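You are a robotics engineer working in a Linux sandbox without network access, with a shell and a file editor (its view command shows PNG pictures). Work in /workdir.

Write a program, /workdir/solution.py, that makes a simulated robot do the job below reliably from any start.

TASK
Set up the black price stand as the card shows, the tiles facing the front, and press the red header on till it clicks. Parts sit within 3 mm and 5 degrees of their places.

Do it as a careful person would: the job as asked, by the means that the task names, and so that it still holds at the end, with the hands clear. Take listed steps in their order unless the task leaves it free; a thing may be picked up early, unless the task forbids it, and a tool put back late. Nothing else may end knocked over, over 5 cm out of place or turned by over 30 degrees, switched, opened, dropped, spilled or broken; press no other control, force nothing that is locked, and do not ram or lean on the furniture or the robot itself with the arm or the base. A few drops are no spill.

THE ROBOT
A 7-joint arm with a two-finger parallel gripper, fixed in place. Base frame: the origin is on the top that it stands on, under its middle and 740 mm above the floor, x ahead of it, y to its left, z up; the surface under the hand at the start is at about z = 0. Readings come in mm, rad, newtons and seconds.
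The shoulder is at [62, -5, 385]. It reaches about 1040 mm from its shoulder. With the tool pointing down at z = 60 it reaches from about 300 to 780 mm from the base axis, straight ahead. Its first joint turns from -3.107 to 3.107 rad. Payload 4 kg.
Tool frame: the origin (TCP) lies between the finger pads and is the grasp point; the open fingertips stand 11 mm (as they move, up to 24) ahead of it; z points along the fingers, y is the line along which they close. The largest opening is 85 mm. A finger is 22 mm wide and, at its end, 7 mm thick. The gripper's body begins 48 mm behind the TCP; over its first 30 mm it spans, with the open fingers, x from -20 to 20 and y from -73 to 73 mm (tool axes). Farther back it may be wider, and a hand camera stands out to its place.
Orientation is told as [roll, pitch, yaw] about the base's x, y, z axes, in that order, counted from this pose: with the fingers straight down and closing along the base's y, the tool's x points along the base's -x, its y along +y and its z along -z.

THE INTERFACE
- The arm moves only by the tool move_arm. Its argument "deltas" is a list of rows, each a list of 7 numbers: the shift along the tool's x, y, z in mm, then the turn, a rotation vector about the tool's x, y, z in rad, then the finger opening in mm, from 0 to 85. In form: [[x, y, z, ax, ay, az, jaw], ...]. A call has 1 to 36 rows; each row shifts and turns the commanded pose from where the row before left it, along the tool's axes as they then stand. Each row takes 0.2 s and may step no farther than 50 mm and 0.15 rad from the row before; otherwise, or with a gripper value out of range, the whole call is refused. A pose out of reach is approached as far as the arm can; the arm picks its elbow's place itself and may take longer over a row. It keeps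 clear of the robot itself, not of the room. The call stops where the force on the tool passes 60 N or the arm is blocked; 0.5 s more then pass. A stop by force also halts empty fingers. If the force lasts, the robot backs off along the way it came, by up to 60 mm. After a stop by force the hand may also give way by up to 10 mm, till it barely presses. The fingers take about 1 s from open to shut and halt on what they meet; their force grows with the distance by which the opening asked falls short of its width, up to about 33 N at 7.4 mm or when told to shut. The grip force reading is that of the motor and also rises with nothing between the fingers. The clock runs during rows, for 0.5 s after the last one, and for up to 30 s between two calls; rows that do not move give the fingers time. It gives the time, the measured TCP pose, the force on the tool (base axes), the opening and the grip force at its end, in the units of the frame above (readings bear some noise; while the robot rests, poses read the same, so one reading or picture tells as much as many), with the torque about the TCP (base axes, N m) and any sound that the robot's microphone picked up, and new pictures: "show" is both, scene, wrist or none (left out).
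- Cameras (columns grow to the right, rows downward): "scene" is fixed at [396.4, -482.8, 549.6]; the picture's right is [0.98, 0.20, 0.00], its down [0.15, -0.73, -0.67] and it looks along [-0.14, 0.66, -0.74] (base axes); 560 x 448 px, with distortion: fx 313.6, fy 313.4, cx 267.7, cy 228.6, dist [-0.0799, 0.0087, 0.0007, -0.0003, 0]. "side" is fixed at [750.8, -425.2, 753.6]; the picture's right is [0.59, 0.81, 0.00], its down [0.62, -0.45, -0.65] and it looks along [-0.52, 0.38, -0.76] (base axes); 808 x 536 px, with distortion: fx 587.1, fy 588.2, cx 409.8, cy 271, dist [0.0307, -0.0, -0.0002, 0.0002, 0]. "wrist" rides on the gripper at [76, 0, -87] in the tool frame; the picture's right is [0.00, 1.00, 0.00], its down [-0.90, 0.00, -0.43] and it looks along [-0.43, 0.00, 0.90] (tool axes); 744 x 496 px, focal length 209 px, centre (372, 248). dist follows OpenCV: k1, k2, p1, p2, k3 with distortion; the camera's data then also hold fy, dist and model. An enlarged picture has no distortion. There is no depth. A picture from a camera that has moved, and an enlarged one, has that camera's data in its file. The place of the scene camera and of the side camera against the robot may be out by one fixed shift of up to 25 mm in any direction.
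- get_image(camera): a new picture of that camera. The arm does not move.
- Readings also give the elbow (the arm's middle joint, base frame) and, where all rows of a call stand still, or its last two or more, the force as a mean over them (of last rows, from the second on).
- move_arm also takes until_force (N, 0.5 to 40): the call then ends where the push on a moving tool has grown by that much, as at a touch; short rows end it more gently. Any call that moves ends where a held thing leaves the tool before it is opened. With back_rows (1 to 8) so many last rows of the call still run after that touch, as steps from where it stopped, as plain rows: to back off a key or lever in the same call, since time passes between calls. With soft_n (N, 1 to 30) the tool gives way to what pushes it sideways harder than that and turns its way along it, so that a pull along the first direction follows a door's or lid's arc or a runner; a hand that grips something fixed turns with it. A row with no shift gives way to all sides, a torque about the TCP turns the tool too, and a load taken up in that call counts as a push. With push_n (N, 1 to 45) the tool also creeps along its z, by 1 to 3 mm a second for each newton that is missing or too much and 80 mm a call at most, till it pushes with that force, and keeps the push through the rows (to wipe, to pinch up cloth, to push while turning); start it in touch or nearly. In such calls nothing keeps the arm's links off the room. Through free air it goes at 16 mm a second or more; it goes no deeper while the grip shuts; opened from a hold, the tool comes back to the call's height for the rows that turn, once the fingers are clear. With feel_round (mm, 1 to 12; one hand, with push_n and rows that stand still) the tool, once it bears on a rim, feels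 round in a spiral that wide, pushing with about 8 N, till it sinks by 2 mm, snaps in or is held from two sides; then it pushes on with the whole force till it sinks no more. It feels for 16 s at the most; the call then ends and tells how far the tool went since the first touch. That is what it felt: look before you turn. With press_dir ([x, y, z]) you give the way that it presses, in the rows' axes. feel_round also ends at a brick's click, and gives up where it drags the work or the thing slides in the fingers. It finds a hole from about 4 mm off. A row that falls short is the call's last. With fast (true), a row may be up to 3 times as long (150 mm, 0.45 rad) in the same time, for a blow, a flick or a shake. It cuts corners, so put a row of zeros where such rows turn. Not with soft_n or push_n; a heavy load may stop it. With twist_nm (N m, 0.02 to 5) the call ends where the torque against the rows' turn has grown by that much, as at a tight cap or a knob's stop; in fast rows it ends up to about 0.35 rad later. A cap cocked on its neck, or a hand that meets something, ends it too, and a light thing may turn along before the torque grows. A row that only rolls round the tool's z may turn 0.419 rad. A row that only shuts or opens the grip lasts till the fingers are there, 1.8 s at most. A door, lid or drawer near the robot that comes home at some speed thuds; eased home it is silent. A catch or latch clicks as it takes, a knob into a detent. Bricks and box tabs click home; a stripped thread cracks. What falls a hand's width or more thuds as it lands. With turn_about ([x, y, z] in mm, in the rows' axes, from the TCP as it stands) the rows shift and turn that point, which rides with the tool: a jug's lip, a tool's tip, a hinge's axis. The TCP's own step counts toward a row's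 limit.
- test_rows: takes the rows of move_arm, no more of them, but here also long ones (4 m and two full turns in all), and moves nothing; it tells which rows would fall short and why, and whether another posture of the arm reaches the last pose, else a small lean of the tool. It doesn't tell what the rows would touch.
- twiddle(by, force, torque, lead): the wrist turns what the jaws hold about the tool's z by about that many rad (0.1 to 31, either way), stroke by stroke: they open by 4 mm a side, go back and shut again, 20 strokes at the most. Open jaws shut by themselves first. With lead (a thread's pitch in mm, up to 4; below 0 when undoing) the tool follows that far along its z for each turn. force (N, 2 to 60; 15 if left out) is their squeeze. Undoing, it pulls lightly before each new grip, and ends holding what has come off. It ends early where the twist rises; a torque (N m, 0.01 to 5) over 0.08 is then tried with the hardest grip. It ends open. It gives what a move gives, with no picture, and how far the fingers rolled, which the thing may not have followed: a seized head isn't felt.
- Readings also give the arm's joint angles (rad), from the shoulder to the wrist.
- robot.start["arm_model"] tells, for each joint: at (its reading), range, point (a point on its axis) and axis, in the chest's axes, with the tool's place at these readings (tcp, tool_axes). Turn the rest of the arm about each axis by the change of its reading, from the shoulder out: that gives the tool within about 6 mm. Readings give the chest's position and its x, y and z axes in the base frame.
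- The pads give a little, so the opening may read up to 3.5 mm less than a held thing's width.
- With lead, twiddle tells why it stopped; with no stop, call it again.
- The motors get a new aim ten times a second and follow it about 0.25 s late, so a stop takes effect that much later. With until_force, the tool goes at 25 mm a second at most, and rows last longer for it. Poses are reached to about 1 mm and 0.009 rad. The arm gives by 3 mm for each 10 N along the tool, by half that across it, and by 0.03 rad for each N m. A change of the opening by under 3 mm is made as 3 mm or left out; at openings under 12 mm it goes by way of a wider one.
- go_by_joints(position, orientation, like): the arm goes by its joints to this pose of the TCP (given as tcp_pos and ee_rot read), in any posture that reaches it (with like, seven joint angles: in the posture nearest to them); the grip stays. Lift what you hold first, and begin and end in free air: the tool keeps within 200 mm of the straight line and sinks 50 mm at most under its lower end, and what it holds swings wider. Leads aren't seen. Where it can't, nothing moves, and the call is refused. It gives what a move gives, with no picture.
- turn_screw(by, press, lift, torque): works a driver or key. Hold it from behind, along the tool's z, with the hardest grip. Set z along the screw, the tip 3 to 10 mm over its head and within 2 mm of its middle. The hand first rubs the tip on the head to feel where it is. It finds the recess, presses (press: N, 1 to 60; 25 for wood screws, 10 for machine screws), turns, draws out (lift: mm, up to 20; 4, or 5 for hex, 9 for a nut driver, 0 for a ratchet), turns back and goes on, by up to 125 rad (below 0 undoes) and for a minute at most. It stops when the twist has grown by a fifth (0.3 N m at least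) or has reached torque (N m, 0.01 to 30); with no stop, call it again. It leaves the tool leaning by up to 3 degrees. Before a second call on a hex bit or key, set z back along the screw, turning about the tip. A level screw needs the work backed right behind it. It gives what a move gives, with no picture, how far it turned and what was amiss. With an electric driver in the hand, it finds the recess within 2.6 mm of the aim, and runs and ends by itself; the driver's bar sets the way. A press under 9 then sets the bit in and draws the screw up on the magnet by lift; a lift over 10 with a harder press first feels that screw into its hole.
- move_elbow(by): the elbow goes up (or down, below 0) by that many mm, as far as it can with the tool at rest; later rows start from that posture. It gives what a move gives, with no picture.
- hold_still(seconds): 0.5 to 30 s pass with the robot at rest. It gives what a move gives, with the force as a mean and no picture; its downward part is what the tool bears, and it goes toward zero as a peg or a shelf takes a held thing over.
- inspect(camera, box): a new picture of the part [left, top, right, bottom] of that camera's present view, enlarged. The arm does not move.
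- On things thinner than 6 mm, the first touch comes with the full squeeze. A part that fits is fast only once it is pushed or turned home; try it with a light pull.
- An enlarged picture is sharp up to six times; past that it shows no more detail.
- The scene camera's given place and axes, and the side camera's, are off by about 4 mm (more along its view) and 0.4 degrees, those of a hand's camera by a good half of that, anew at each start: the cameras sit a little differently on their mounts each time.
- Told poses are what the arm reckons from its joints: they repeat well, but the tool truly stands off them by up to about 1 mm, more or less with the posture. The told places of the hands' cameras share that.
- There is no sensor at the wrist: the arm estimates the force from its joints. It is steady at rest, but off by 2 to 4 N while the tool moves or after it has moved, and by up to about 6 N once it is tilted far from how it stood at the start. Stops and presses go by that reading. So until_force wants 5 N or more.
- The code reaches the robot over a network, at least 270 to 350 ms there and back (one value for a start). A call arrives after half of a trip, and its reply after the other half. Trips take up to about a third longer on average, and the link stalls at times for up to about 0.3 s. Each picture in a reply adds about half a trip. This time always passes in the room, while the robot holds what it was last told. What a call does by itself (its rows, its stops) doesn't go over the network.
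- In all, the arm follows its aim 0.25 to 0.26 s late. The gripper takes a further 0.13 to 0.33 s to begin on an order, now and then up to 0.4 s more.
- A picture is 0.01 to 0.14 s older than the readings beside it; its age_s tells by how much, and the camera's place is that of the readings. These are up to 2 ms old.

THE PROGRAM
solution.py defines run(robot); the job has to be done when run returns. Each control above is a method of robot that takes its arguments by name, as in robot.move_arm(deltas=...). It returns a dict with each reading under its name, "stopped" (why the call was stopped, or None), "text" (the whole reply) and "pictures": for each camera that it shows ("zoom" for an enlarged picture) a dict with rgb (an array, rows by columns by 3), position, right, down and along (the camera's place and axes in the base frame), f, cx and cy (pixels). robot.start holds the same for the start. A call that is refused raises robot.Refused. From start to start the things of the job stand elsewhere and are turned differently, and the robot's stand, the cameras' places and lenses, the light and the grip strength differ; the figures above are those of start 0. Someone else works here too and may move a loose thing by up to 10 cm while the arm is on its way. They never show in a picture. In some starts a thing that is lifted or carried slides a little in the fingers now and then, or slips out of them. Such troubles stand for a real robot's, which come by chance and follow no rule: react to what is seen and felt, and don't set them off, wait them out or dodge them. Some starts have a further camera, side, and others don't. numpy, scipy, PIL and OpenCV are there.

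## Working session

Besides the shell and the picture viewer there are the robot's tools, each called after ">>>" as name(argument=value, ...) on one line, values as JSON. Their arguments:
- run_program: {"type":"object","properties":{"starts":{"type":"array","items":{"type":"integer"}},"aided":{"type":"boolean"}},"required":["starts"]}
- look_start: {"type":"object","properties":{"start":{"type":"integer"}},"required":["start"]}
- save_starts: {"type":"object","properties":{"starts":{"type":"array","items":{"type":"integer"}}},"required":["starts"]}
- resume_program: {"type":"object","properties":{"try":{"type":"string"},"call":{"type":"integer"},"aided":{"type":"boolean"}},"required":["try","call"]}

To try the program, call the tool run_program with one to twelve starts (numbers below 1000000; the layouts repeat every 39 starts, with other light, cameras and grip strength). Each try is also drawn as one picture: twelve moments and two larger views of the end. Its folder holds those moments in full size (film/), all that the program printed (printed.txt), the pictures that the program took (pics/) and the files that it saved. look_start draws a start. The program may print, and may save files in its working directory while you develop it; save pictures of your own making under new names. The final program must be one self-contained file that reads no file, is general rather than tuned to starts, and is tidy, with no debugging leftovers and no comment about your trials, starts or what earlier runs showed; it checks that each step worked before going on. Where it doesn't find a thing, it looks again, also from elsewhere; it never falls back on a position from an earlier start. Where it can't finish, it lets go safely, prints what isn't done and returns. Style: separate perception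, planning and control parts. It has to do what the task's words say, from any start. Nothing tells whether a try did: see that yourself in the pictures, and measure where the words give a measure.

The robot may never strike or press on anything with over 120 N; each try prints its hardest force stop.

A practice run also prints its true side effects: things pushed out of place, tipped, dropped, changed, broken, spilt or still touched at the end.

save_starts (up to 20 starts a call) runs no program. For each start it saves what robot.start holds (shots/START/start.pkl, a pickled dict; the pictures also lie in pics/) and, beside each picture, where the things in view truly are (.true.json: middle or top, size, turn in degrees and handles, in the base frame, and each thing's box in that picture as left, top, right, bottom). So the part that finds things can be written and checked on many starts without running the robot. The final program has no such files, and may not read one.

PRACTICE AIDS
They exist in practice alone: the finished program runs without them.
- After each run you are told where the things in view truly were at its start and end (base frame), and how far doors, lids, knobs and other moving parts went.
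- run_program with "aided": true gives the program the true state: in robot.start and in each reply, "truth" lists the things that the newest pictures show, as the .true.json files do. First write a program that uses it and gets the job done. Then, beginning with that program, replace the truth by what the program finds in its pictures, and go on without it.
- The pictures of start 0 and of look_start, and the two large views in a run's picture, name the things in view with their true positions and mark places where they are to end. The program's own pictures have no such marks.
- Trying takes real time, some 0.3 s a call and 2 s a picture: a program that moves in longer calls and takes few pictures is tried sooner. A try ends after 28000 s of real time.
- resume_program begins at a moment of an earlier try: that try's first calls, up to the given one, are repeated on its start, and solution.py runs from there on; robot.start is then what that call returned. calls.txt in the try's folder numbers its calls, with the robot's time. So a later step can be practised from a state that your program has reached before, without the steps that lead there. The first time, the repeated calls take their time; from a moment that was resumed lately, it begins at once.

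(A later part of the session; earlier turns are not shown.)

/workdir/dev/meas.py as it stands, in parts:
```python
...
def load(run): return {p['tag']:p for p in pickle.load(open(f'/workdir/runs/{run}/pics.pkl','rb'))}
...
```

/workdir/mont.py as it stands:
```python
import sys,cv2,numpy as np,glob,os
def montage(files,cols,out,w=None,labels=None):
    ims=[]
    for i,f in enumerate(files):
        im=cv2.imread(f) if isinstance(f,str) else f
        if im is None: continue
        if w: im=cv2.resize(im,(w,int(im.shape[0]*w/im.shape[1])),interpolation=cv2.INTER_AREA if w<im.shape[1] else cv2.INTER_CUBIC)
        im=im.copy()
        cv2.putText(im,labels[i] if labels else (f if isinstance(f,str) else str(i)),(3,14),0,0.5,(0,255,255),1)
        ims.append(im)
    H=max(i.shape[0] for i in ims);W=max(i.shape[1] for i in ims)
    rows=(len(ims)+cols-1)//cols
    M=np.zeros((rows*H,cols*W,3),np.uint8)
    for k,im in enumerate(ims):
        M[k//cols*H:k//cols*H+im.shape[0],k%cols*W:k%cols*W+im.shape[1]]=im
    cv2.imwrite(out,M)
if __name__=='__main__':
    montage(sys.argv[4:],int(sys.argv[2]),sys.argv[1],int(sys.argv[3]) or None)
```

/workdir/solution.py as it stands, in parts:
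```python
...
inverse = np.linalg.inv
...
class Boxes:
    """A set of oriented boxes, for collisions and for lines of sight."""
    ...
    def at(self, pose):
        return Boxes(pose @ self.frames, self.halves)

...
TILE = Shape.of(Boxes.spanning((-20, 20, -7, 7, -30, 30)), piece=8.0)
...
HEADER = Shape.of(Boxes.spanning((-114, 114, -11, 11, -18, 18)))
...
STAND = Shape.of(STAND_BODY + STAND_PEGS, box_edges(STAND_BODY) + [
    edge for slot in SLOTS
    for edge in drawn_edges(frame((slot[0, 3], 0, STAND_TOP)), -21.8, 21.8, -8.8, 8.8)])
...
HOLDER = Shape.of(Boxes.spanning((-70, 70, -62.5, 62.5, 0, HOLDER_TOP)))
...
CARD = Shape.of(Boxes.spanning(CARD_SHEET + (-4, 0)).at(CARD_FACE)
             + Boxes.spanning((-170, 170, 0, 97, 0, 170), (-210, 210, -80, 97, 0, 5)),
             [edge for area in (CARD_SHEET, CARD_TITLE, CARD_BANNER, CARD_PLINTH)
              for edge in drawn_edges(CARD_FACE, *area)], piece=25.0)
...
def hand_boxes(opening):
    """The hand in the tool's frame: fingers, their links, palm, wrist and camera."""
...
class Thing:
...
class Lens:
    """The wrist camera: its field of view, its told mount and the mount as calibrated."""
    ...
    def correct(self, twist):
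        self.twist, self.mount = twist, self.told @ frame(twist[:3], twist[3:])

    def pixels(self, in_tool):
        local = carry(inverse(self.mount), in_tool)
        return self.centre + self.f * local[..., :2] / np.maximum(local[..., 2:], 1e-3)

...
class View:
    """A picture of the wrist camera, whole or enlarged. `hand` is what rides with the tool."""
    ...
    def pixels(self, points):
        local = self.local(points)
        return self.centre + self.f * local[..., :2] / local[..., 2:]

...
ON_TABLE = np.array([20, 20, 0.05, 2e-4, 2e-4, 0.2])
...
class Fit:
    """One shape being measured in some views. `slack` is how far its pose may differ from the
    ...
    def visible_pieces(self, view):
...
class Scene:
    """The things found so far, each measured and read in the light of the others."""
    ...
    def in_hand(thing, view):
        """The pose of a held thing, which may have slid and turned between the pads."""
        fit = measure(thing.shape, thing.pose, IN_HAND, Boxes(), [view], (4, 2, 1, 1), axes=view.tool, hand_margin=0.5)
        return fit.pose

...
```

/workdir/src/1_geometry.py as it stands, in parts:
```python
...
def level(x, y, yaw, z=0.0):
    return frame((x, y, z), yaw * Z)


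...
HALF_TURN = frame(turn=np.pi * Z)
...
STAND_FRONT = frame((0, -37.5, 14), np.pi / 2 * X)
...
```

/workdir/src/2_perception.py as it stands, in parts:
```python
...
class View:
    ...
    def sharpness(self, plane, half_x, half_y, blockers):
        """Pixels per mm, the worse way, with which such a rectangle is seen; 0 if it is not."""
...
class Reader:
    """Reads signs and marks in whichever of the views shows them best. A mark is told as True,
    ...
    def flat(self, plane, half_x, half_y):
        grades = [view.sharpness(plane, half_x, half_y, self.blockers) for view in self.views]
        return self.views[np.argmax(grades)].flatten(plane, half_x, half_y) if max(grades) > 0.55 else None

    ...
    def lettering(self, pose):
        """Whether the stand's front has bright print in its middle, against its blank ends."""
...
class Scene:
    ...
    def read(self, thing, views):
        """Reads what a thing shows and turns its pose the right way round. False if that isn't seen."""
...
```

```bash
cd /workdir && cat runs/013_start1/trace.txt | cut -c1-220
```

```text
[  1]     move_arm {} [541.  -44.9 400.3] F [-0.3 -0.5 -2.5] w 85.1  
[  2]     go_by_joints {} [434.6 -61.2 419.9] F [-0.8 -0.8 -1.1] w 85.1  
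[  4]     go_by_joints {} [435.  -61.4 420.4] F [-2.5 -0.8 -2.6] w 85.1  
[  6]     go_by_joints {} [435.  -61.7 419.8] F [-1.3 -0.9 -0.6] w 85.1  
[  7] candidates card 2.43(662.5 -122.9 0.0 y-137.7 t0.0) 1.25(701.2 -87.8 0.0 y-137.8 t0.0) 1.20(613.7 -169.3 0.0 y-137.3 t0.0) 0.97(864.0 -61.4 0.0 y174.7 t0.0)
[  7] candidates tile holder 3.47(665.4 209.9 0.0 y25.9 t0.0) 3.32(235.5 -192.7 0.0 y37.4 t0.0) 1.68(664.9 209.2 -0.0 y47.1 t0.0) 1.65(629.4 191.9 0.0 y25.9 t0.0)
[  8]     go_by_joints {} [667.1  36.2 189.9] F [-2.2 -2.4 -1.3] w 85.1  
[ 10]     go_by_joints {} [529.3 318.8 190. ] F [-1.3 -1.8 -1.4] w 85.1  
[ 11] settle tile holder True (667.7 211.0 0.0 y25.9 t0.0) m1.00 [(132, 132), (233, 234)] tw[ 2.33  1.07  0.    0.   -0.   -0.03] err[-2.0 -0.1 0.0 y-0.1 tilt0] lens [-0.05 -2.   -0.57] [ 0.1  -0.01  0.01]
[ 11] read tile holder True (667.7 211.0 0.0 y25.9 t0.0)
[ 11] candidates tile holder 3.04(236.5 -193.1 -0.0 y37.4 t0.0) 1.53(233.3 -190.7 -0.0 y16.2 t0.0)
[ 12]     go_by_joints {} [525.6 -60.1 190.3] F [-0.6 -1.3 -1.7] w 85.1  
[ 13]     go_by_joints {} [ 292.3 -266.6  190.5] F [ 0.  -1.2 -1.5] w 85.1  
[ 15]     go_by_joints {} [ 294.2 -164.2  259.9] F [-1.2 -1.  -1.4] w 85.1  
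[ 16] settle tile holder True (236.3 -191.8 -0.1 y37.3 t0.0) m0.99 [(121, 121), (212, 217)] tw[-0.15  1.36 -0.04 -0.    0.   -0.05] err[-0.4 0.0 -0.1 y0.3 tilt0] lens [ 0.2  -0.3   0.71] [-0.   -0.01  0.03]
[ 16] read tile holder True (236.3 -191.8 -0.1 y37.3 t0.0)
[ 16] candidates header 2.58(532.9 -14.4 18.0 y32.2 t0.0) 1.86(952.4 -231.0 18.0 y42.2 t0.0) 1.80(570.2 9.0 18.0 y32.2 t0.0) 1.80(775.3 -400.9 11.0 y42.1 t90.0)
[ 17]     go_by_joints {} [514.5 -75.5 190. ] F [-2.6 -0.3 -1.7] w 85.1  
[ 19]     go_by_joints {} [386.5  79.4 190.3] F [ 0.3 -1.4  0. ] w 85.1  
[ 20] settle header True (533.3 -13.8 18.1 y32.0 t0.0) m1.00 [(114, 114), (20, 20)] tw[ 0.44  0.55  0.07 -0.    0.   -0.13] err[-0.4 0.0 0.1 y0.0 tilt0] lens [ 0.31 -0.48  0.72] [-0.02 -0.03  0.01]
[ 20] read header True (533.3 -13.8 18.1 y32.0 t0.0)
[ 20] candidates stand 2.25(432.7 47.1 -0.0 y39.7 t0.0) 1.56(607.0 -121.6 0.0 y42.6 t0.0) 1.50(681.1 -55.8 0.0 y42.3 t0.0) 1.35(-72.0 -413.0 -0.0 y37.7 t0.0)
[ 21]     go_by_joints {} [467.5 -70.4 190.2] F [-0.3  0.  -1. ] w 85.1  
[ 23]     go_by_joints {} [398.4 164.4 190. ] F [ 0.1 -0.8 -1.2] w 85.1  
[ 24] settle stand True (433.2 47.9 0.1 y39.7 t0.0) m0.98 [(192, 192), (115, 120)] tw[ 0.51  0.83  0.13 -0.    0.    0.01] err[-0.1 0.2 0.1 y-0.3 tilt0] lens [ 0.45 -0.72  0.66] [-0.04 -0.02  0.04]
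[ 24] read stand True (433.2 47.9 0.1 y-140.3 t0.0)
[ 25]     go_by_joints {} [621.2 -78.5 258.9] F [-0.8 -0.5 -0.2] w 85.1  
[ 26] read card True (661.2 -120.7 0.0 y-138.0 t0.0)
[ 26] likeness [[0.97, -0.23, -0.16, -0.33, -0.35, -0.29, -0.24, -0.06], [-0.35, 0.33, 0.47, 0.99, 0.99, -0.23, 0.32, 0.01], [-0.12, 0.61, 0.51, 0.02, 0.03, 0.05, 0.62, 0.97], [-0.36, 0.33, 0.5, 0.99, 0.99, -0.21, 0.33, 
[ 26] move tile (240.7 -138.1 38.9 y-142.7 t0.0) -> (415.5 33.2 43.1 y-140.3 t0.0) cost 3.2 w14 lean 15/15 grip [-5.56  0.   20.75]
[ 27]     move_arm {} [621.3 -78.2 260.3] F [-1.3 -0.7 -0.8] w 30.4  
[ 28]     go_by_joints {} [ 260.5 -122.4  132.6] F [-0.2 -1.8 -1.1] w 30.4  
[ 29] confirm tile holder True (236.3 -191.7 -0.0 y37.3 t0.1) m1.00 [(44, 44), (95, 95)] tw[-0.06  0.03  0.01 -0.07  0.13 -0.04] err[-0.4 -0.0 -0.0 y0.3 tilt0]
[ 29] confirm tile True (241.3 -137.6 39.4 y-142.7 t0.1) m1.00 [(10, 10), (18, 18)] tw[0.53 0.41 0.56 0.   0.   0.02] err[-0.5 -0.1 0.4 y0.3 tilt0]
[ 30]     move_arm {'until_force': 10.0} [ 251.2 -129.4   88.2] F [-0.8 -2.  -0.6] w 30.4  
[ 31] confirm tile holder True (236.6 -192.0 -0.1 y37.3 t0.3) m1.00 [(37, 37), (77, 77)] tw[ 0.34 -0.26 -0.08 -0.14  0.08  0.  ] err[-0.6 0.4 -0.1 y0.3 tilt0]
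[ 31] confirm tile True (241.9 -137.7 39.3 y-142.7 t0.3) m1.00 [(10, 10), (18, 18)] tw[ 0.15  0.12  0.12 -0.    0.01  0.03] err[-0.9 0.3 0.3 y0.3 tilt0]
[ 32]     move_arm {'until_force': 10.0} [ 245.7 -134.5   60.2] F [-1.5  0.4  0.9] w 30.4  
[ 33]     move_arm {} [ 246.1 -134.4   60.2] F [-1.   0.  -0.1] w 14.0  
[ 34]     move_arm {'until_force': 15.0} [ 245.2 -134.3  156. ] F [-2.7  0.4 -2.2] w 14.0  
[ 35] in_hand tile m1.00 [(2, 2), (20, 20)] tw[-0.62  0.38  1.01  0.05 -0.75  0.07] err[0.2 0.6 -0.5 y0.3 tilt0]
[ 36]     go_by_joints {} [421.3  38.  156.1] F [-2.  -0.9 -2.6] w 14.0  
[ 37] confirm stand True (433.6 47.5 0.2 y-140.3 t0.0) m1.00 [(62, 62), (26, 26)] tw[ 0.41 -0.35  0.09 -0.01  0.01 -0.01] err[-0.2 0.7 0.2 y-0.3 tilt0]
[ 38] in_hand tile m1.00 [(2, 2), (22, 22)] tw[ 0.95  0.16 -2.52  0.04 -1.19  0.05] err[-1.8 0.3 2.1 y-0.4 tilt1]
[ 39]     move_arm {'until_force': 15.0} [419.3  36.   85. ] F [-1.   0.  -1.1] w 14.0  
[ 40] confirm stand True (433.8 47.8 -0.1 y-140.3 t0.0) m0.98 [(42, 42), (13, 14)] tw[ 0.14  0.22 -0.32 -0.01  0.01  0.02] err[-0.5 0.7 -0.1 y-0.3 tilt0]
[ 41] in_hand tile m1.00 [(2, 2), (22, 22)] tw[-0.59  0.07  1.69  0.03  1.22 -0.01] err[-0.0 0.1 -0.1 y-0.4 tilt2]
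[ 42]     move_arm {'until_force': 15.0} [419.6  37.4  83.7] F [-0.8 -1.3 -1.4] w 14.0  
[ 43]     move_arm {'until_force': 10.0} [420.5  37.   64.3] F [-4.4 -1.2  6.1] w 14.0  
[ 44]     move_arm {} [420.6  37.1  64.4] F [-0.9 -1.3  0.2] w 29.7  
[ 45]     move_arm {'until_force': 10.0} [435.9  49.2 134.8] F [-0.5 -0.3 -2.3] w 29.7  
[ 46] confirm stand True (433.7 47.8 0.2 y-140.2 t0.1) m0.99 [(74, 75), (50, 50)] tw[-0.07  0.05  0.27  0.02  0.07  0.04] err[-0.5 0.6 0.2 y-0.2 tilt0]
[ 46] confirm tile True (417.1 33.8 43.8 y-140.0 t0.1) m1.00 [(10, 10), (16, 16)] tw[ 1.05  0.71  0.61 -0.    0.02  0.23] err[-1.4 0.1 0.8 y-0.0 tilt0]
[ 46] move tile (232.4 -245.5 39.1 y-142.7 t0.3) -> (380.7 3.7 43.2 y-140.2 t0.1) cost 2.0 w14 lean 0/0 grip [-0.    0.   26.48]
[ 47]     move_arm {} [435.9  49.1 134.7] F [-0.5 -0.4 -2.4] w 29.7  
[ 48]     go_by_joints {} [ 232.2 -245.2  140.5] F [-0.3 -1.  -2. ] w 29.7  
[ 49] confirm tile holder True (235.7 -191.7 -0.4 y37.3 t0.1) m1.00 [(46, 46), (87, 87)] tw[-0.93  0.29 -0.25  0.17 -0.17 -0.  ] err[0.1 -0.4 -0.4 y0.3 tilt0]
[ 49] confirm tile True (231.0 -245.5 39.1 y-142.8 t0.1) m1.00 [(10, 10), (18, 18)] tw[-0.3  -0.22  0.46 -0.01  0.01 -0.04] err[0.5 -1.0 0.1 y0.2 tilt0]
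[ 50]     move_arm {'until_force': 10.0} [ 231.7 -245.3   94.8] F [-1.5 -0.8  0.2] w 29.7  
[ 51] confirm tile holder True (236.1 -191.6 -0.3 y37.3 t0.0) m1.00 [(34, 34), (80, 80)] tw[ 0.43  0.13  0.08  0.03 -0.03  0.03] err[-0.4 -0.3 -0.3 y0.3 tilt0]
[ 51] confirm tile True (231.4 -245.5 39.4 y-142.8 t0.0) m1.00 [(10, 10), (18, 18)] tw[-0.09 -0.06  0.23 -0.01  0.01 -0.05] err[0.2 -0.8 0.4 y0.2 tilt0]
[ 52]     move_arm {'until_force': 10.0} [ 231.9 -245.9   65.6] F [-1.1 -0.7  0.2] w 29.7  
[ 53]     move_arm {} [ 231.8 -245.6   65.6] F [-0.7 -0.8  0.1] w 14.0  
[ 54]     move_arm {'until_force': 15.0} [ 232.1 -245.9  161.8] F [-1.  -0.8 -1.4] w 14.0  
[ 55] in_hand tile m1.00 [(2, 2), (22, 22)] tw[-0.61  0.35  6.12 -0.22 -0.34  0.07] err[-0.8 -0.1 -0.8 y-0.0 tilt1]
[ 56]     go_by_joints {} [ 231.4 -245.4  220.1] F [-0.8 -0.8 -1.8] w 14.0  
[ 57]     go_by_joints {} [380.1   3.1 167.2] F [-1.5 -0.9 -1.5] w 14.0  
[ 58] confirm stand True (432.9 47.6 -0.5 y-140.3 t0.2) m0.95 [(24, 24), (33, 36)] tw[-0.81 -0.19 -0.61 -0.14  0.11 -0.06] err[0.2 0.2 -0.5 y-0.3 tilt0]
[ 59] in_hand tile m1.00 [(2, 2), (22, 22)] tw[ 0.79 -0.16 -0.78 -0.11 -1.2  -0.03] err[0.2 0.4 -0.1 y-0.4 tilt1]
[ 60]     move_arm {'until_force': 15.0} [380.7   4.6  96.4] F [-3.  -0.1  0.1] w 14.0  
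[ 61] confirm stand True (433.0 48.1 -1.2 y-140.2 t0.4) m0.96 [(20, 20), (30, 32)] tw[ 0.08  0.51 -0.76 -0.12  0.15  0.12] err[-0.4 -0.1 -1.2 y-0.2 tilt0]
[ 62] in_hand tile m0.88 [(2, 2), (19, 22)] tw[-0.71 -0.18  0.28 -0.1  -0.43 -0.04] err[-0.7 -0.6 -0.6 y-0.3 tilt1]
[ 63]     move_arm {'until_force': 15.0} [380.4   4.9  94.2] F [-1.8 -0.9 -0.5] w 14.0  
[ 64]     move_arm {'until_force': 10.0} [381.3   5.   74.8] F [-1.2 -1.7  4.1] w 14.0  
[ 65]     move_arm {} [381.3   5.1  74.8] F [-0.5 -1.3  0.5] w 29.7  
[ 66]     move_arm {'until_force': 10.0} [383.    7.2 148.1] F [-1.6 -1.1 -1. ] w 29.7  
[ 67] confirm stand True (433.0 47.5 -1.7 y-140.4 t0.6) m0.94 [(64, 66), (58, 64)] tw[ 0.08 -0.66 -0.48 -0.16  0.08 -0.17] err[-0.1 0.4 -1.7 y-0.4 tilt0]
[ 67] confirm tile True (379.8 3.7 42.6 y-140.1 t0.6) m1.00 [(10, 10), (10, 10)] tw[-0.43 -0.11  0.53  0.01 -0.    0.29] err[0.4 0.1 -0.4 y-0.1 tilt0]
[ 67] move tile (652.8 159.2 39.0 y-154.1 t0.0) -> (486.5 91.8 40.6 y-140.4 t0.6) cost 0.5 w14 lean 0/1 grip [-0.    0.   21.48]
[ 68]     move_arm {} [383.4   7.2 148.4] F [-1.1 -0.9 -0.9] w 29.7  
[ 69]     go_by_joints {} [652.6 158.8 135.4] F [-0.9 -1.8  0.3] w 29.7  
[ 70] confirm tile holder True (665.8 209.6 -0.5 y25.8 t0.2) m0.98 [(54, 54), (78, 81)] tw[-1.94 -1.34 -0.46 -0.04  0.15 -0.05] err[0.3 0.3 -0.5 y-0.2 tilt0]
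[ 70] confirm tile True (651.1 158.0 38.8 y-154.0 t0.1) m0.96 [(10, 10), (17, 18)] tw[ 0.13  0.06  0.21 -0.03 -0.02  0.12] err[-0.1 0.0 -0.2 y-0.0 tilt0]
[ 71]     move_arm {'until_force': 10.0} [651.3 158.7  89.9] F [-2.3 -1.3 -1.2] w 29.7  
[ 72] confirm tile holder True (665.9 209.8 -0.2 y25.9 t0.2) m1.00 [(51, 51), (75, 75)] tw[0.15 0.17 0.3  0.   0.01 0.02] err[0.1 0.2 -0.2 y-0.1 tilt0]
[ 72] confirm tile True (651.4 158.2 39.2 y-154.0 t0.1) m1.00 [(10, 10), (18, 18)] tw[ 0.12  0.07  0.12  0.01 -0.01 -0.02] err[-0.4 -0.1 0.2 y-0.0 tilt0]
[ 73]     move_arm {'until_force': 10.0} [651.1 158.6  60.1] F [-0.7  0.5 -0.1] w 29.7  
[ 74]     move_arm {} [651.1 158.7  60.2] F [-0.7  0.4  0.1] w 14.0  
[ 75]     move_arm {'until_force': 15.0} [651.  158.5 156.1] F [-0.8  0.  -3.2] w 14.0  
[ 76] in_hand tile m1.00 [(2, 2), (22, 22)] tw[-0.36  0.52  0.29 -0.05 -0.63  0.1 ] err[0.1 -0.0 -0.7 y-0.4 tilt0]
[ 77]     go_by_joints {} [651.4 158.7 219.5] F [ 0.6 -0.5 -1.2] w 14.0  
[ 78]     go_by_joints {} [487.3  92.5 157.4] F [-1.2 -1.3 -1.9] w 14.0  
[ 79] confirm stand True (433.2 47.4 -0.1 y-140.5 t0.3) m0.98 [(22, 22), (29, 30)] tw[ 0.15 -0.03  1.59  0.16 -0.24 -0.1 ] err[-0.0 0.5 -0.1 y-0.5 tilt0]
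[ 80] in_hand tile m1.00 [(2, 2), (22, 22)] tw[ 0.74  0.04 -2.55 -0.03  0.48  0.02] err[-0.3 0.3 1.8 y0.5 tilt0]
[ 81]     move_arm {'until_force': 15.0} [486.4  92.3  83.5] F [-1.7 -0.4 -0.8] w 14.0  
[ 82] confirm stand True (433.3 47.5 0.2 y-140.3 t0.2) m1.00 [(16, 16), (28, 28)] tw[ 0.11  0.08  0.34  0.1  -0.18  0.19] err[-0.0 0.5 0.2 y-0.3 tilt0]
[ 83] in_hand tile m0.83 [(2, 2), (18, 22)] tw[0.62 0.07 1.49 0.01 2.09 0.02] err[-0.9 0.4 0.8 y0.4 tilt0]
[ 84]     move_arm {'until_force': 15.0} [486.2  92.3  84.6] F [-0.5 -0.3 -1.7] w 14.0  
[ 85]     move_arm {'until_force': 10.0} [487.8  93.1  64.8] F [-1.4  1.   5.9] w 14.0  
[ 86]     move_arm {} [487.8  93.   64.8] F [-1.3 -0.9 -1.3] w 29.7  
[ 87]     move_arm {'until_force': 10.0} [489.1  93.8 136.5] F [-1.7 -1.1 -0.7] w 29.7  
[ 87] RECOVER <run_path>.Trouble: the hand fell short: None
[ 88]     move_arm {} [489.1  94.  136.5] F [-1.7 -1.1 -0.6] w 29.7  
[ 88] move tile (681.0 261.5 38.8 y-154.1 t0.2) -> (451.0 62.4 43.2 y-140.3 t0.2) cost 1.8 w14 lean 0/0 grip [-0.    0.   26.48]
[ 89]     move_arm {} [489.1  94.  136.5] F [-1.8 -1.1 -0.6] w 29.7  
[ 90]     go_by_joints {} [488.2  94.4 220.5] F [-0.4 -1.6 -2.1] w 29.7  
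[ 91]     go_by_joints {} [681.3 260.9 140.1] F [-1.1 -1.   0.1] w 29.7  
[ 92] confirm tile holder True (665.3 209.7 -0.3 y25.9 t0.1) m1.00 [(50, 50), (63, 63)] tw[-0.64 -0.07 -0.15 -0.02 -0.14 -0.  ] err[0.8 -0.1 -0.3 y-0.1 tilt0]
[ 92] confirm tile True (680.0 261.3 39.2 y-154.3 t0.1) m1.00 [(10, 10), (18, 18)] tw[-0.29 -0.18  0.52  0.    0.01 -0.17] err[0.8 -0.7 0.2 y-0.3 tilt0]
[ 93]     move_arm {'until_force': 10.0} [680.4 261.7  95.2] F [-1.  -1.3 -1.3] w 29.7  
[ 94] confirm tile holder True (665.2 209.7 -0.1 y25.9 t0.1) m1.00 [(48, 48), (59, 59)] tw[-0.12 -0.04  0.21 -0.07 -0.    0.02] err[0.9 -0.1 -0.1 y-0.1 tilt0]
[ 94] confirm tile True (679.7 261.2 39.3 y-154.2 t0.1) m1.00 [(10, 10), (18, 18)] tw[-0.11 -0.03 -0.   -0.    0.02  0.15] err[1.0 -0.8 0.3 y-0.2 tilt0]
[ 95]     move_arm {'until_force': 10.0} [679.3 260.9  65.3] F [-2.5 -1.2 -0.6] w 29.7  
[ 96]     move_arm {} [679.4 261.   65.2] F [-1.8 -2.2 -0.1] w 14.0  
[ 97]     move_arm {'until_force': 15.0} [678.8 260.2 161. ] F [-2.5 -2.4 -4. ] w 14.0  
[ 98] in_hand tile m1.00 [(0, 0), (22, 22)] tw[-1.81  0.17 -0.08 -0.13 -0.95  0.03] err[0.8 -0.3 -0.4 y-0.0 tilt0]
[ 99]     go_by_joints {} [450.   61.4 220.3] F [-0.5 -0.8 -0.1] w 14.0  
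[100]     go_by_joints {} [450.2  61.7 161.3] F [-0.8 -1.2 -0.3] w 14.0  
[101] confirm stand True (433.1 47.8 -0.4 y-140.3 t0.1) m0.96 [(76, 76), (24, 28)] tw[-0.18  0.26 -0.69  0.05  0.01 -0.02] err[-0.0 0.2 -0.4 y-0.3 tilt0]
[102] in_hand tile m1.00 [(0, 0), (22, 22)] tw[-0.19 -0.11 -0.19 -0.04 -0.03 -0.02] err[0.0 -0.5 -0.9 y-0.0 tilt1]
[103]     move_arm {'until_force': 15.0} [449.4  61.6  91.1] F [-1.4 -0.5 -1.1] w 14.0  
[104] confirm stand True (432.8 47.7 -0.4 y-140.3 t0.1) m0.99 [(53, 53), (29, 30)] tw[-0.33 -0.03  0.09 -0.    0.06 -0.  ] err[0.2 0.0 -0.4 y-0.3 tilt0]
[105] in_hand tile m0.79 [(2, 2), (17, 22)] tw[ 1.15 -0.03 -1.04 -0.1   1.02 -0.  ] err[1.7 -0.7 0.5 y0.5 tilt0]
[106]     move_arm {'until_force': 15.0} [450.4  62.7  88.8] F [-1.9 -0.8 -1.3] w 14.0  
[107]     move_arm {'until_force': 10.0} [450.1  61.9  69.3] F [-2.1 -1.2 -0.1] w 14.0 STOP stopped in row 15: the force on the tool changed by as much as was asked; the commanded pose now lies on the row's line, as far 
[108]     move_arm {} [451.   62.   69.3] F [-0.6 -1.  -1. ] w 29.7  
[109]     move_arm {'until_force': 10.0} [450.5  63.  144.8] F [-2.  -1.3 -1. ] w 29.7  
[110] confirm stand True (433.1 47.5 -0.6 y-140.4 t0.1) m0.99 [(105, 105), (52, 54)] tw[ 0.29 -0.28 -0.22 -0.   -0.02 -0.09] err[0.2 0.4 -0.6 y-0.4 tilt0]
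[110] confirm tile True (451.0 62.2 42.8 y-140.6 t0.1) m1.00 [(10, 10), (7, 7)] tw[ 0.13 -0.05  0.38  0.01 -0.   -0.18] err[-0.1 -0.2 -0.2 y-0.6 tilt0]
[110] move header (533.3 -13.8 18.1 y32.0 t0.0) -> (433.2 47.7 91.4 y-140.4 t0.1) cost 0.7 w22 lean 0/0 grip [-0.    0.   16.24]
[111]     move_arm {} [450.4  62.9 144.4] F [-2.  -1.3 -0.8] w 37.5  
[112]     go_by_joints {} [533.5 -14.1 109.6] F [-0.2  0.2 -0.8] w 37.5  
[113] confirm header True (533.0 -14.0 18.1 y32.0 t0.0) m1.00 [(38, 38), (4, 4)] tw[-0.3  -0.13 -0.01 -0.    0.01  0.  ] err[-0.0 -0.0 0.1 y0.0 tilt0]
[114]     move_arm {'until_force': 10.0} [533.  -13.6  63.5] F [-1.5 -1.2  0.3] w 37.5  
[115] confirm header True (532.7 -13.9 17.4 y32.0 t0.0) m1.00 [(32, 32), (2, 2)] tw[-0.3   0.1  -0.61 -0.01  0.01 -0.03] err[0.2 -0.3 -0.6 y0.0 tilt0]
[116]     move_arm {'until_force': 10.0} [532.2 -14.2  33.6] F [-1.2 -1.4 -0.7] w 37.5  
[117]     move_arm {} [531.9 -14.2  33.9] F [-1.7 -1.2 -1.3] w 22.1  
[118]     move_arm {'until_force': 15.0} [532.3 -13.9 139.9] F [-1.6  0.  -2. ] w 22.1  
[119] in_hand header m1.00 [(20, 20), (0, 0)] tw[ 0.01 -0.02  1.02 -0.    0.28  0.02] err[2.0 -0.1 -1.4 y0.0 tilt0]
[120]     go_by_joints {} [532.4 -13.6 219.7] F [-1.7 -1.3 -1.7] w 22.1  
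[121]     go_by_joints {} [432.7  47.5 143.3] F [-0.3 -0.6 -2.3] w 22.1  
[122] confirm stand True (433.3 47.8 -0.1 y-140.3 t0.1) m1.00 [(26, 26), (0, 0)] tw[ 0.26  0.3   0.46 -0.    0.    0.07] err[-0.2 0.4 -0.1 y-0.3 tilt0]
[123] in_hand header m1.00 [(20, 20), (0, 0)] tw[-0.01  0.03 -0.13  0.01 -0.17  0.07] err[1.3 -0.3 -0.3 y0.5 tilt0]
[124]     move_arm {'until_force': 15.0} [433.   47.9 130.4] F [-1.3 -1.  -0.5] w 22.1  
[125] confirm stand True (433.8 47.7 0.3 y-140.3 t0.1) m1.00 [(26, 26), (0, 0)] tw[ 0.5  -0.09  0.39 -0.01  0.01  0.02] err[-0.5 0.7 0.3 y-0.3 tilt0]
[126] in_hand header m1.00 [(20, 20), (0, 0)] tw[-0.02  0.09 -0.25  0.01 -0.07  0.01] err[1.6 -0.5 -0.9 y-0.1 tilt0]
[127]     move_arm {'until_force': 15.0} [433.3  47.8 128.6] F [-0.8 -1.  -1.4] w 22.1  
[128]     move_arm {'until_force': 10.0} [433.9  48.6 109. ] F [-2.4  0.4  3.6] w 22.1  
[129]     move_arm {} [433.8  48.6 109. ] F [-1.7  0.4 -0.2] w 38.4  
[130]     move_arm {'until_force': 10.0} [433.5  48.4 182.7] F [-0.9 -0.5 -1.6] w 38.4  
[131] confirm stand True (433.7 47.7 0.1 y-140.3 t0.1) m0.98 [(73, 73), (6, 8)] tw[-0.13 -0.   -0.15  0.09  0.07  0.02] err[-0.4 0.7 0.1 y-0.3 tilt0]
[131] confirm header True (433.7 47.6 92.9 y-140.3 t0.2) m1.00 [(38, 38), (4, 4)] tw[-0.21 -0.17  0.81 -0.05  0.06  0.  ] err[0.3 -0.8 -0.1 y-0.3 tilt0]
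[132]     move_arm {} [433.1  48.3 183.2] F [-0.6 -0.6 -1.6] w 0.0  
[133]     go_by_joints {} [434.1  48.1 172.2] F [-1.8 -1.7 -1.3] w 0.0  
[134] confirm stand True (433.8 47.6 -0.1 y-140.3 t0.2) m1.00 [(52, 52), (4, 4)] tw[ 0.12 -0.06 -0.2  -0.05  0.03  0.01] err[-0.5 0.8 -0.1 y-0.3 tilt0]
[134] confirm header True (434.1 47.6 92.4 y-140.1 t0.3) m1.00 [(20, 20), (2, 2)] tw[ 0.2   0.01 -0.37 -0.01  0.01  0.16] err[0.6 -1.0 -0.6 y-0.1 tilt0]
[135]     move_arm {'until_force': 10.0} [433.4  48.  147.5] F [-1.5  0.4 -0.9] w 0.0  
[136]     move_arm {'until_force': 30} [434.2  48.1 133.8] F [-1.6 -2.3  0.5] w 0.0 STOP stopped in row 19: the force on the tool changed by as much as was asked; the commanded pose now lies on the row's line, as far alo
[137]     move_arm {} [433.9  47.8 142.5] F [-0.5 -1.7 -2.8] w 0.0  
[138]     move_arm {} [435.3  47.8 172.2] F [-1.8 -0.8 -3.3] w 0.0  
[139]     go_by_joints {} [418.6  66.5 190.5] F [-1.1 -2.1 -1.5] w 0.0  
[141]     go_by_joints {} [ 476.5 -121.   190.3] F [-2.9 -0.5 -0.9] w 0.0  
[142] settle stand True (433.4 47.9 -0.1 y-140.3 t0.2) m0.94 [(231, 231), (151, 175)] tw[-0.37  0.33 -0.07  0.   -0.   -0.08] err[-0.4 0.4 -0.1 y-0.3 tilt0] lens [ 0.63 -0.55  0.64] [-0.01 -0.05  0.03]
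[142] read stand False (433.4 47.9 -0.1 y-140.3 t0.2)
[143]     go_by_joints {} [382.8   7.  189.5] F [ 0.9 -1.2 -0.2] w 0.0  
[144] settle stand True (433.4 48.0 -0.2 y-140.3 t0.2) m0.94 [(348, 350), (213, 245)] tw[-0.02  0.03 -0.06  0.   -0.01 -0.01] err[-0.4 0.3 -0.2 y-0.3 tilt0] lens [ 0.79 -0.46  0.61] [ 0.01 -0.07  0.02]
[144] read stand False (433.4 48.0 -0.2 y-140.3 t0.2)
[145]     go_by_joints {} [575.  -52.9 189.7] F [-2.1 -1.3 -2. ] w 0.0  
[146] settle stand True (433.4 48.0 -0.2 y-140.3 t0.2) m0.92 [(455, 467), (278, 327)] tw[-0.06  0.05  0.03  0.   -0.01  0.02] err[-0.4 0.2 -0.2 y-0.3 tilt0] lens [ 0.91 -0.44  0.63] [ 0.01 -0.08  0.01]
[146] read stand False (433.4 48.0 -0.2 y-140.3 t0.2)
[147]     go_by_joints {} [481.6  90.  189.8] F [-1.8 -1.5 -0.4] w 0.0  
[148] settle stand True (433.4 48.0 -0.2 y-140.3 t0.2) m0.93 [(572, 586), (345, 400)] tw[ 0.06 -0.05  0.03  0.   -0.01 -0.01] err[-0.4 0.3 -0.2 y-0.3 tilt0] lens [ 0.99 -0.41  0.67] [ 0.02 -0.09  0.01]
[148] read stand False (433.4 48.0 -0.2 y-140.3 t0.2)
[149]     go_by_joints {} [ 358.  -108.   259.7] F [-1.8  0.1 -0.5] w 0.0  
[150] settle stand True (433.5 47.9 -0.2 y-140.3 t0.2) m0.93 [(688, 703), (419, 481)] tw[ 0.04 -0.08 -0.01  0.   -0.01  0.  ] err[-0.4 0.4 -0.2 y-0.3 tilt0] lens [ 1.03 -0.34  0.73] [ 0.03 -0.1   0.01]
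[150] read stand False (433.5 47.9 -0.2 y-140.3 t0.2)
```

View /workdir/runs/013_start1/film.png

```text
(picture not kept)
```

```bash
cd /workdir && ls runs/013_start1/pics | head -100 | tr '\n' ' '; grep -n "STOP" runs/013_start1/trace.txt | cut -c100-600; cat > dev/ev.py <<'EOF'
import sys,json,glob,pickle,time,os
sys.path.insert(0,'/workdir')
import numpy as np
from solution import *
import solution
np.set_printoptions(precision=2,suppress=True,linewidth=170)
SH=dict(stand=STAND,holder=HOLDER,header=HEADER,card=CARD,tile=TILE)
def load_pic(f):
    p={k:(np.array(v) if isinstance(v,list) else v) for k,v in json.load(open(f[:-4]+'.json')).items()}
    p['rgb']=cv2.imread(f)[...,::-1].copy(); return p
def pic_of(run,n):
    return load_pic(glob.glob(f'{run}/pics/{n:03d}_*.png')[0])
def events(run): return pickle.load(open(run+'/rec.pkl','rb'))['events']
def view_of(run,e,load=True):
    p=pic_of(run,e['n']); lens=Lens(p,e['tools'][0]); lens.correct(e['lens'])
    w=load_pic(run+'/pics/000_wrist.png') if os.path.exists(run+'/pics/000_wrist.png') else None
    hand=hand_boxes(e['opening'])
    if load and e.get('held'): hand=hand+SH[e['held']].solids.at(inverse(e['grip']))
    return View(p,lens,hand)
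def draw(img,view,shape,pose,col=(0,255,0),blockers=Boxes(),margin=2.0):
    f=Fit(shape,pose,ON_TABLE,blockers,[view],hand_margin=margin)
    for pc in f.visible_pieces(view):
        u=view.pixels(pc)-0.5
        cv2.line(img,tuple((u[0]*16).astype(int)),tuple((u[-1]*16).astype(int)),col,1,cv2.LINE_AA,4)
    return img
def bgr(view): return view.rgb[...,::-1].astype(np.uint8).copy()
def rundir(a): return a if '/' in a else sorted(glob.glob(f'/workdir/runs/*{a}'))[-1]
EOF
cat > dev/inhand.py <<'EOF'
from ev import *
from mont import montage
run=rundir(sys.argv[1]); ns=[int(a) for a in sys.argv[2:]]
ims=[];L=[]
for e in events(run):
    if e['n'] in ns and e['n'] not in L:
        v=view_of(run,e)
        if e['kind']=='in_hand':
            pose=Scene.in_hand(Thing('t',SH[e['shape']],e['pose']),v)
            ims.append(draw(bgr(v),v,SH[e['shape']],pose,margin=0.5))
        else:
            im=bgr(v)
            for k,p,me,fam in e['things']:
                if me or fam: draw(im,v,SH[k],p)
            ims.append(im)
        L.append(e['n'])
montage(ims,3,'/workdir/tmp/m.png',600,[str(n) for n in L])
EOF
cd dev && python3 inhand.py 013_start1 38 80 105 119 122 131
```

```text
000_scene.json 000_scene.png 000_side.json 000_side.png 000_wrist.json 000_wrist.png 004_wrist.json 004_wrist.png 007_wrist.json 007_wrist.png 010_wrist.json 010_wrist.png 013_zoom.json 013_zoom.png 015_zoom.json 015_zoom.png 019_zoom.json 019_zoom.png 022_zoom.json 022_zoom.png 025_zoom.json 025_zoom.png 027_zoom.json 027_zoom.png 030_zoom.json 030_zoom.png 033_zoom.json 033_zoom.png 035_zoom.json 035_zoom.png 040_zoom.json 040_zoom.png 042_zoom.json 042_zoom.png 048_zoom.json 048_zoom.png 050_zoom.json 050_zoom.png 051_zoom.json 051_zoom.png 054_zoom.json 054_zoom.png 055_zoom.json 055_zoom.png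 061_zoom.json 061_zoom.png 065_zoom.json 065_zoom.png 068_zoom.json 068_zoom.png 073_zoom.json 073_zoom.png 077_zoom.json 077_zoom.png 078_zoom.json 078_zoom.png 080_zoom.json 080_zoom.png 081_zoom.json 081_zoom.png 087_zoom.json 087_zoom.png 091_zoom.json 091_zoom.png 093_zoom.json 093_zoom.png 098_zoom.json 098_zoom.png 101_zoom.json 101_zoom.png 102_zoom.json 102_zoom.png 105_zoom.json 105_zoom.png 106_zoom.json 106_zoom.png 117_zoom.json 117_zoom.png 119_zoom.json 119_zoom.png 124_zoom.json 124_zoom.png 127_zoom.json 127_zoom.png 128_zoom.json 128_zoom.png 130_zoom.json 130_zoom.png 131_zoom.json 131_zoom.png 137_zoom.json 137_zoom.png 141_zoom.json 141_zoom.png 143_zoom.json 143_zoom.png 148_zoom.json 148_zoom.png 151_zoom.json 151_zoom.png pped in row 15: the force on the tool changed by as much as was asked; the commanded pose now lies on the row's line, as far along as the tool got 
d in row 19: the force on the tool changed by as much as was asked; the commanded pose now lies on the row's line, as far along as the tool got HEARD snapTraceback (most recent call last):
  File "/workdir/dev/inhand.py", line 7, in <module>
    v=view_of(run,e)
  File "/workdir/dev/ev.py", line 15, in view_of
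    p=pic_of(run,e['n']); lens=Lens(p,e['tools'][0]); lens.correct(e['lens'])
  File "/workdir/dev/ev.py", line 12, in pic_of
    return load_pic(glob.glob(f'{run}/pics/{n:03d}_*.png')[0])
                    ~~~~~~~~~~~~~~~~~~~~~~~~~~~~~~~~~~~~~~^^^
IndexError: list index out of range
```

```bash
cd /workdir && head -20 runs/013_start1/calls.txt && python3 - <<'EOF'
p='/workdir/dev/ev.py'; s=open(p).read()
s=s.replace('''    return load_pic(glob.glob(f'{run}/pics/{n:03d}_*.png')[0])''','''    calls=[l.split() for l in open(run+'/calls.txt')]
    k=sum(1 for c in calls if int(c[0])<=n and c[3] in('get_image','inspect'))
    files=sorted((f for f in glob.glob(f'{run}/pics/*.png') if not os.path.basename(f).startswith('000')),key=lambda f:int(os.path.basename(f).split('_')[0]))
    return load_pic(files[k-1])''')
open(p,'w').write(s)
EOF
cd dev && python3 inhand.py 013_start1 38 80 105 119 122 131
```

```text
1 2.1 s move_arm
2 5.3 s go_by_joints
3 5.6 s get_image
4 12.9 s go_by_joints
5 13.2 s get_image
6 20.5 s go_by_joints
7 20.8 s get_image
8 29.8 s go_by_joints
9 30.1 s inspect
10 33.0 s go_by_joints
11 33.3 s inspect
12 37.0 s go_by_joints
13 39.9 s go_by_joints
14 40.2 s inspect
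15 49.3 s go_by_joints
16 49.7 s inspect
17 60.0 s go_by_joints
18 60.3 s inspect
19 63.4 s go_by_joints
20 63.8 s inspectTraceback (most recent call last):
  File "/workdir/dev/inhand.py", line 9, in <module>
    pose=Scene.in_hand(Thing('t',SH[e['shape']],e['pose']),v)
  File "/workdir/solution.py", line 1513, in g
    if before: before(*a, **k)
               ~~~~~~^^^^^^^^^
  File "/workdir/solution.py", line 1538, in <lambda>
    lambda *a: _ev("in_hand", a[-2], [a[-1]], lens=a[-1].lens.twist, opening=_JOB[0].arm.opening))
                                                                             ~~~~^^^
IndexError: list index out of range
```

View /workdir/tmp/m.png

```text
The path /workdir/tmp/m.png does not exist. Please provide a valid path.
```

```bash
cd /workdir && cat > build.sh <<'EOF'
#!/bin/bash
cd /workdir
cat src/[0-9]_*.py > solution.py
cp solution.py dev/clean.py
if [ -n "$1" ]; then cat dev/recorder.py >> solution.py; fi
if [ -n "$2" ]; then cat $2 >> solution.py; fi
python3 -m py_compile solution.py && wc -l dev/clean.py | cut -d' ' -f1
EOF
./build.sh dev; sed -i 's/from solution import \*/from clean import */; s/^import solution/import clean/' dev/ev.py dev/world.py; cd dev && python3 inhand.py 013_start1 38 80 105 119 122 131
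```

```text
1485
```

View /workdir/tmp/m.png

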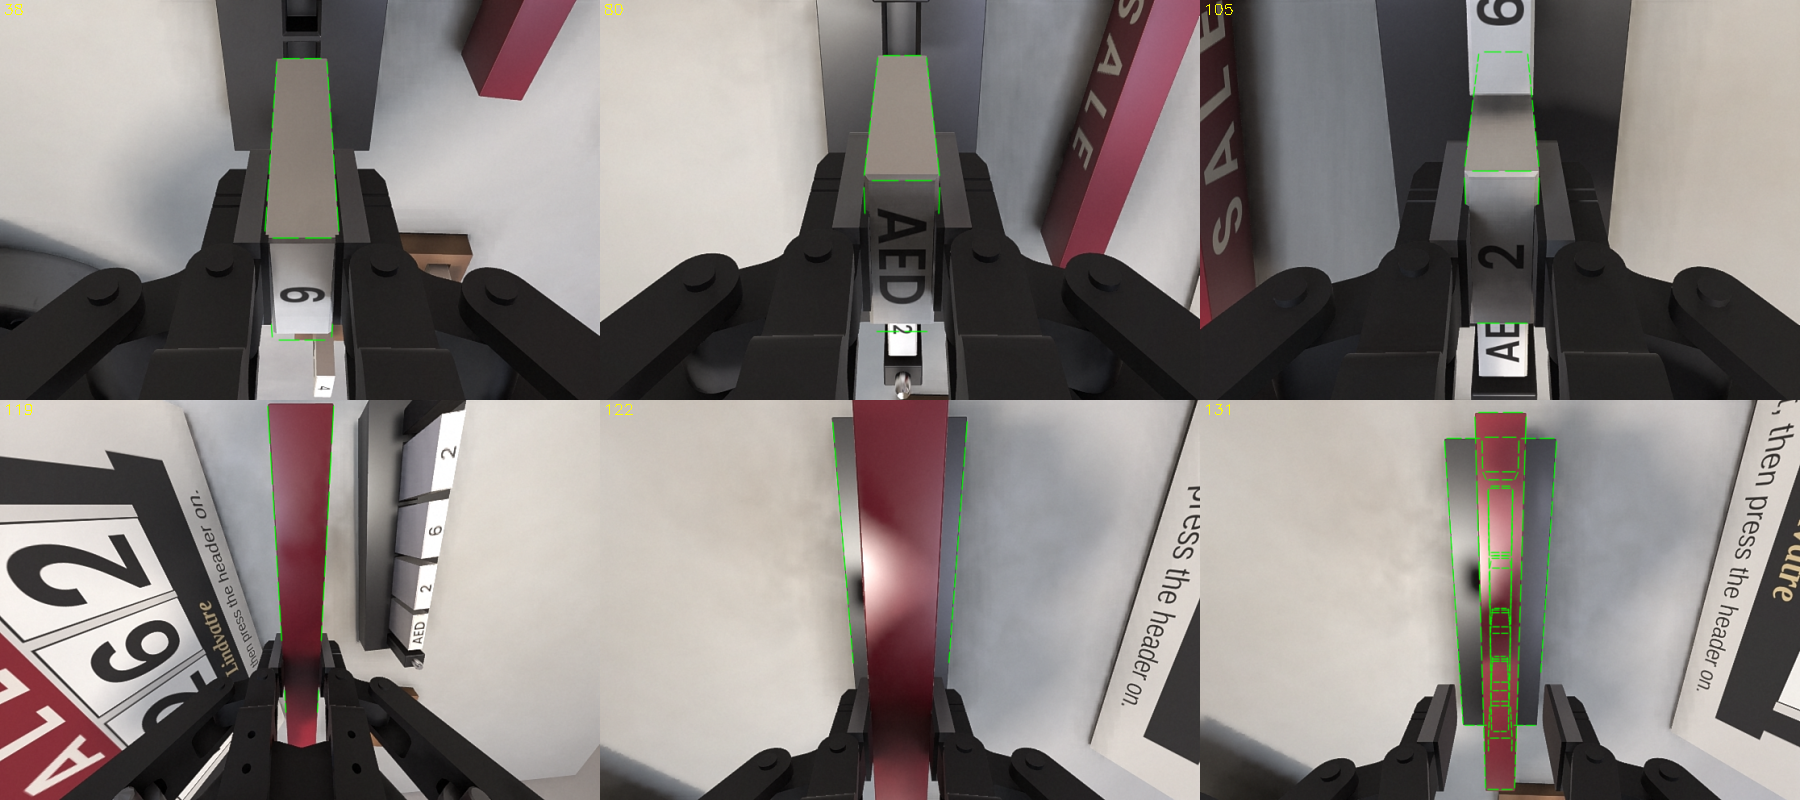

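```bash
cd /workdir && python3 - <<'EOF'
import sys; sys.path.insert(0,'dev')
from ev import *
from mont import montage
run='runs/013_start1'; ev=events(run); e0=ev[-1]
pose=level(433.4,47.9,np.radians(-140.3))
w=load_pic(run+'/pics/000_wrist.png')
v0=view_of(run,e0); lens=v0.lens
ims=[];flats=[]
for n in (22,24,140,142,144,146):
    v=View(pic_of(run,n),lens,hand_boxes(0 if n>100 else 85)); ims.append(bgr(v))
    R=Reader([v],Boxes())
    for side in (pose,pose@HALF_TURN):
        f=R.flat(side@STAND_FRONT,80,8)
        print(n,v.sharpness(side@STAND_FRONT,80,8,Boxes()).__round__(2),R.lettering(side))
montage(ims,3,'tmp/m.png',500)
EOF
```

```text
22 0.0 None
22 0.92 False
24 0.92 True
24 0.0 None
140 0.5 None
140 0.0 None
142 0.0 None
142 0.5 None
144 0.29 None
144 0.0 None
146 0.0 None
146 0.34 None
```

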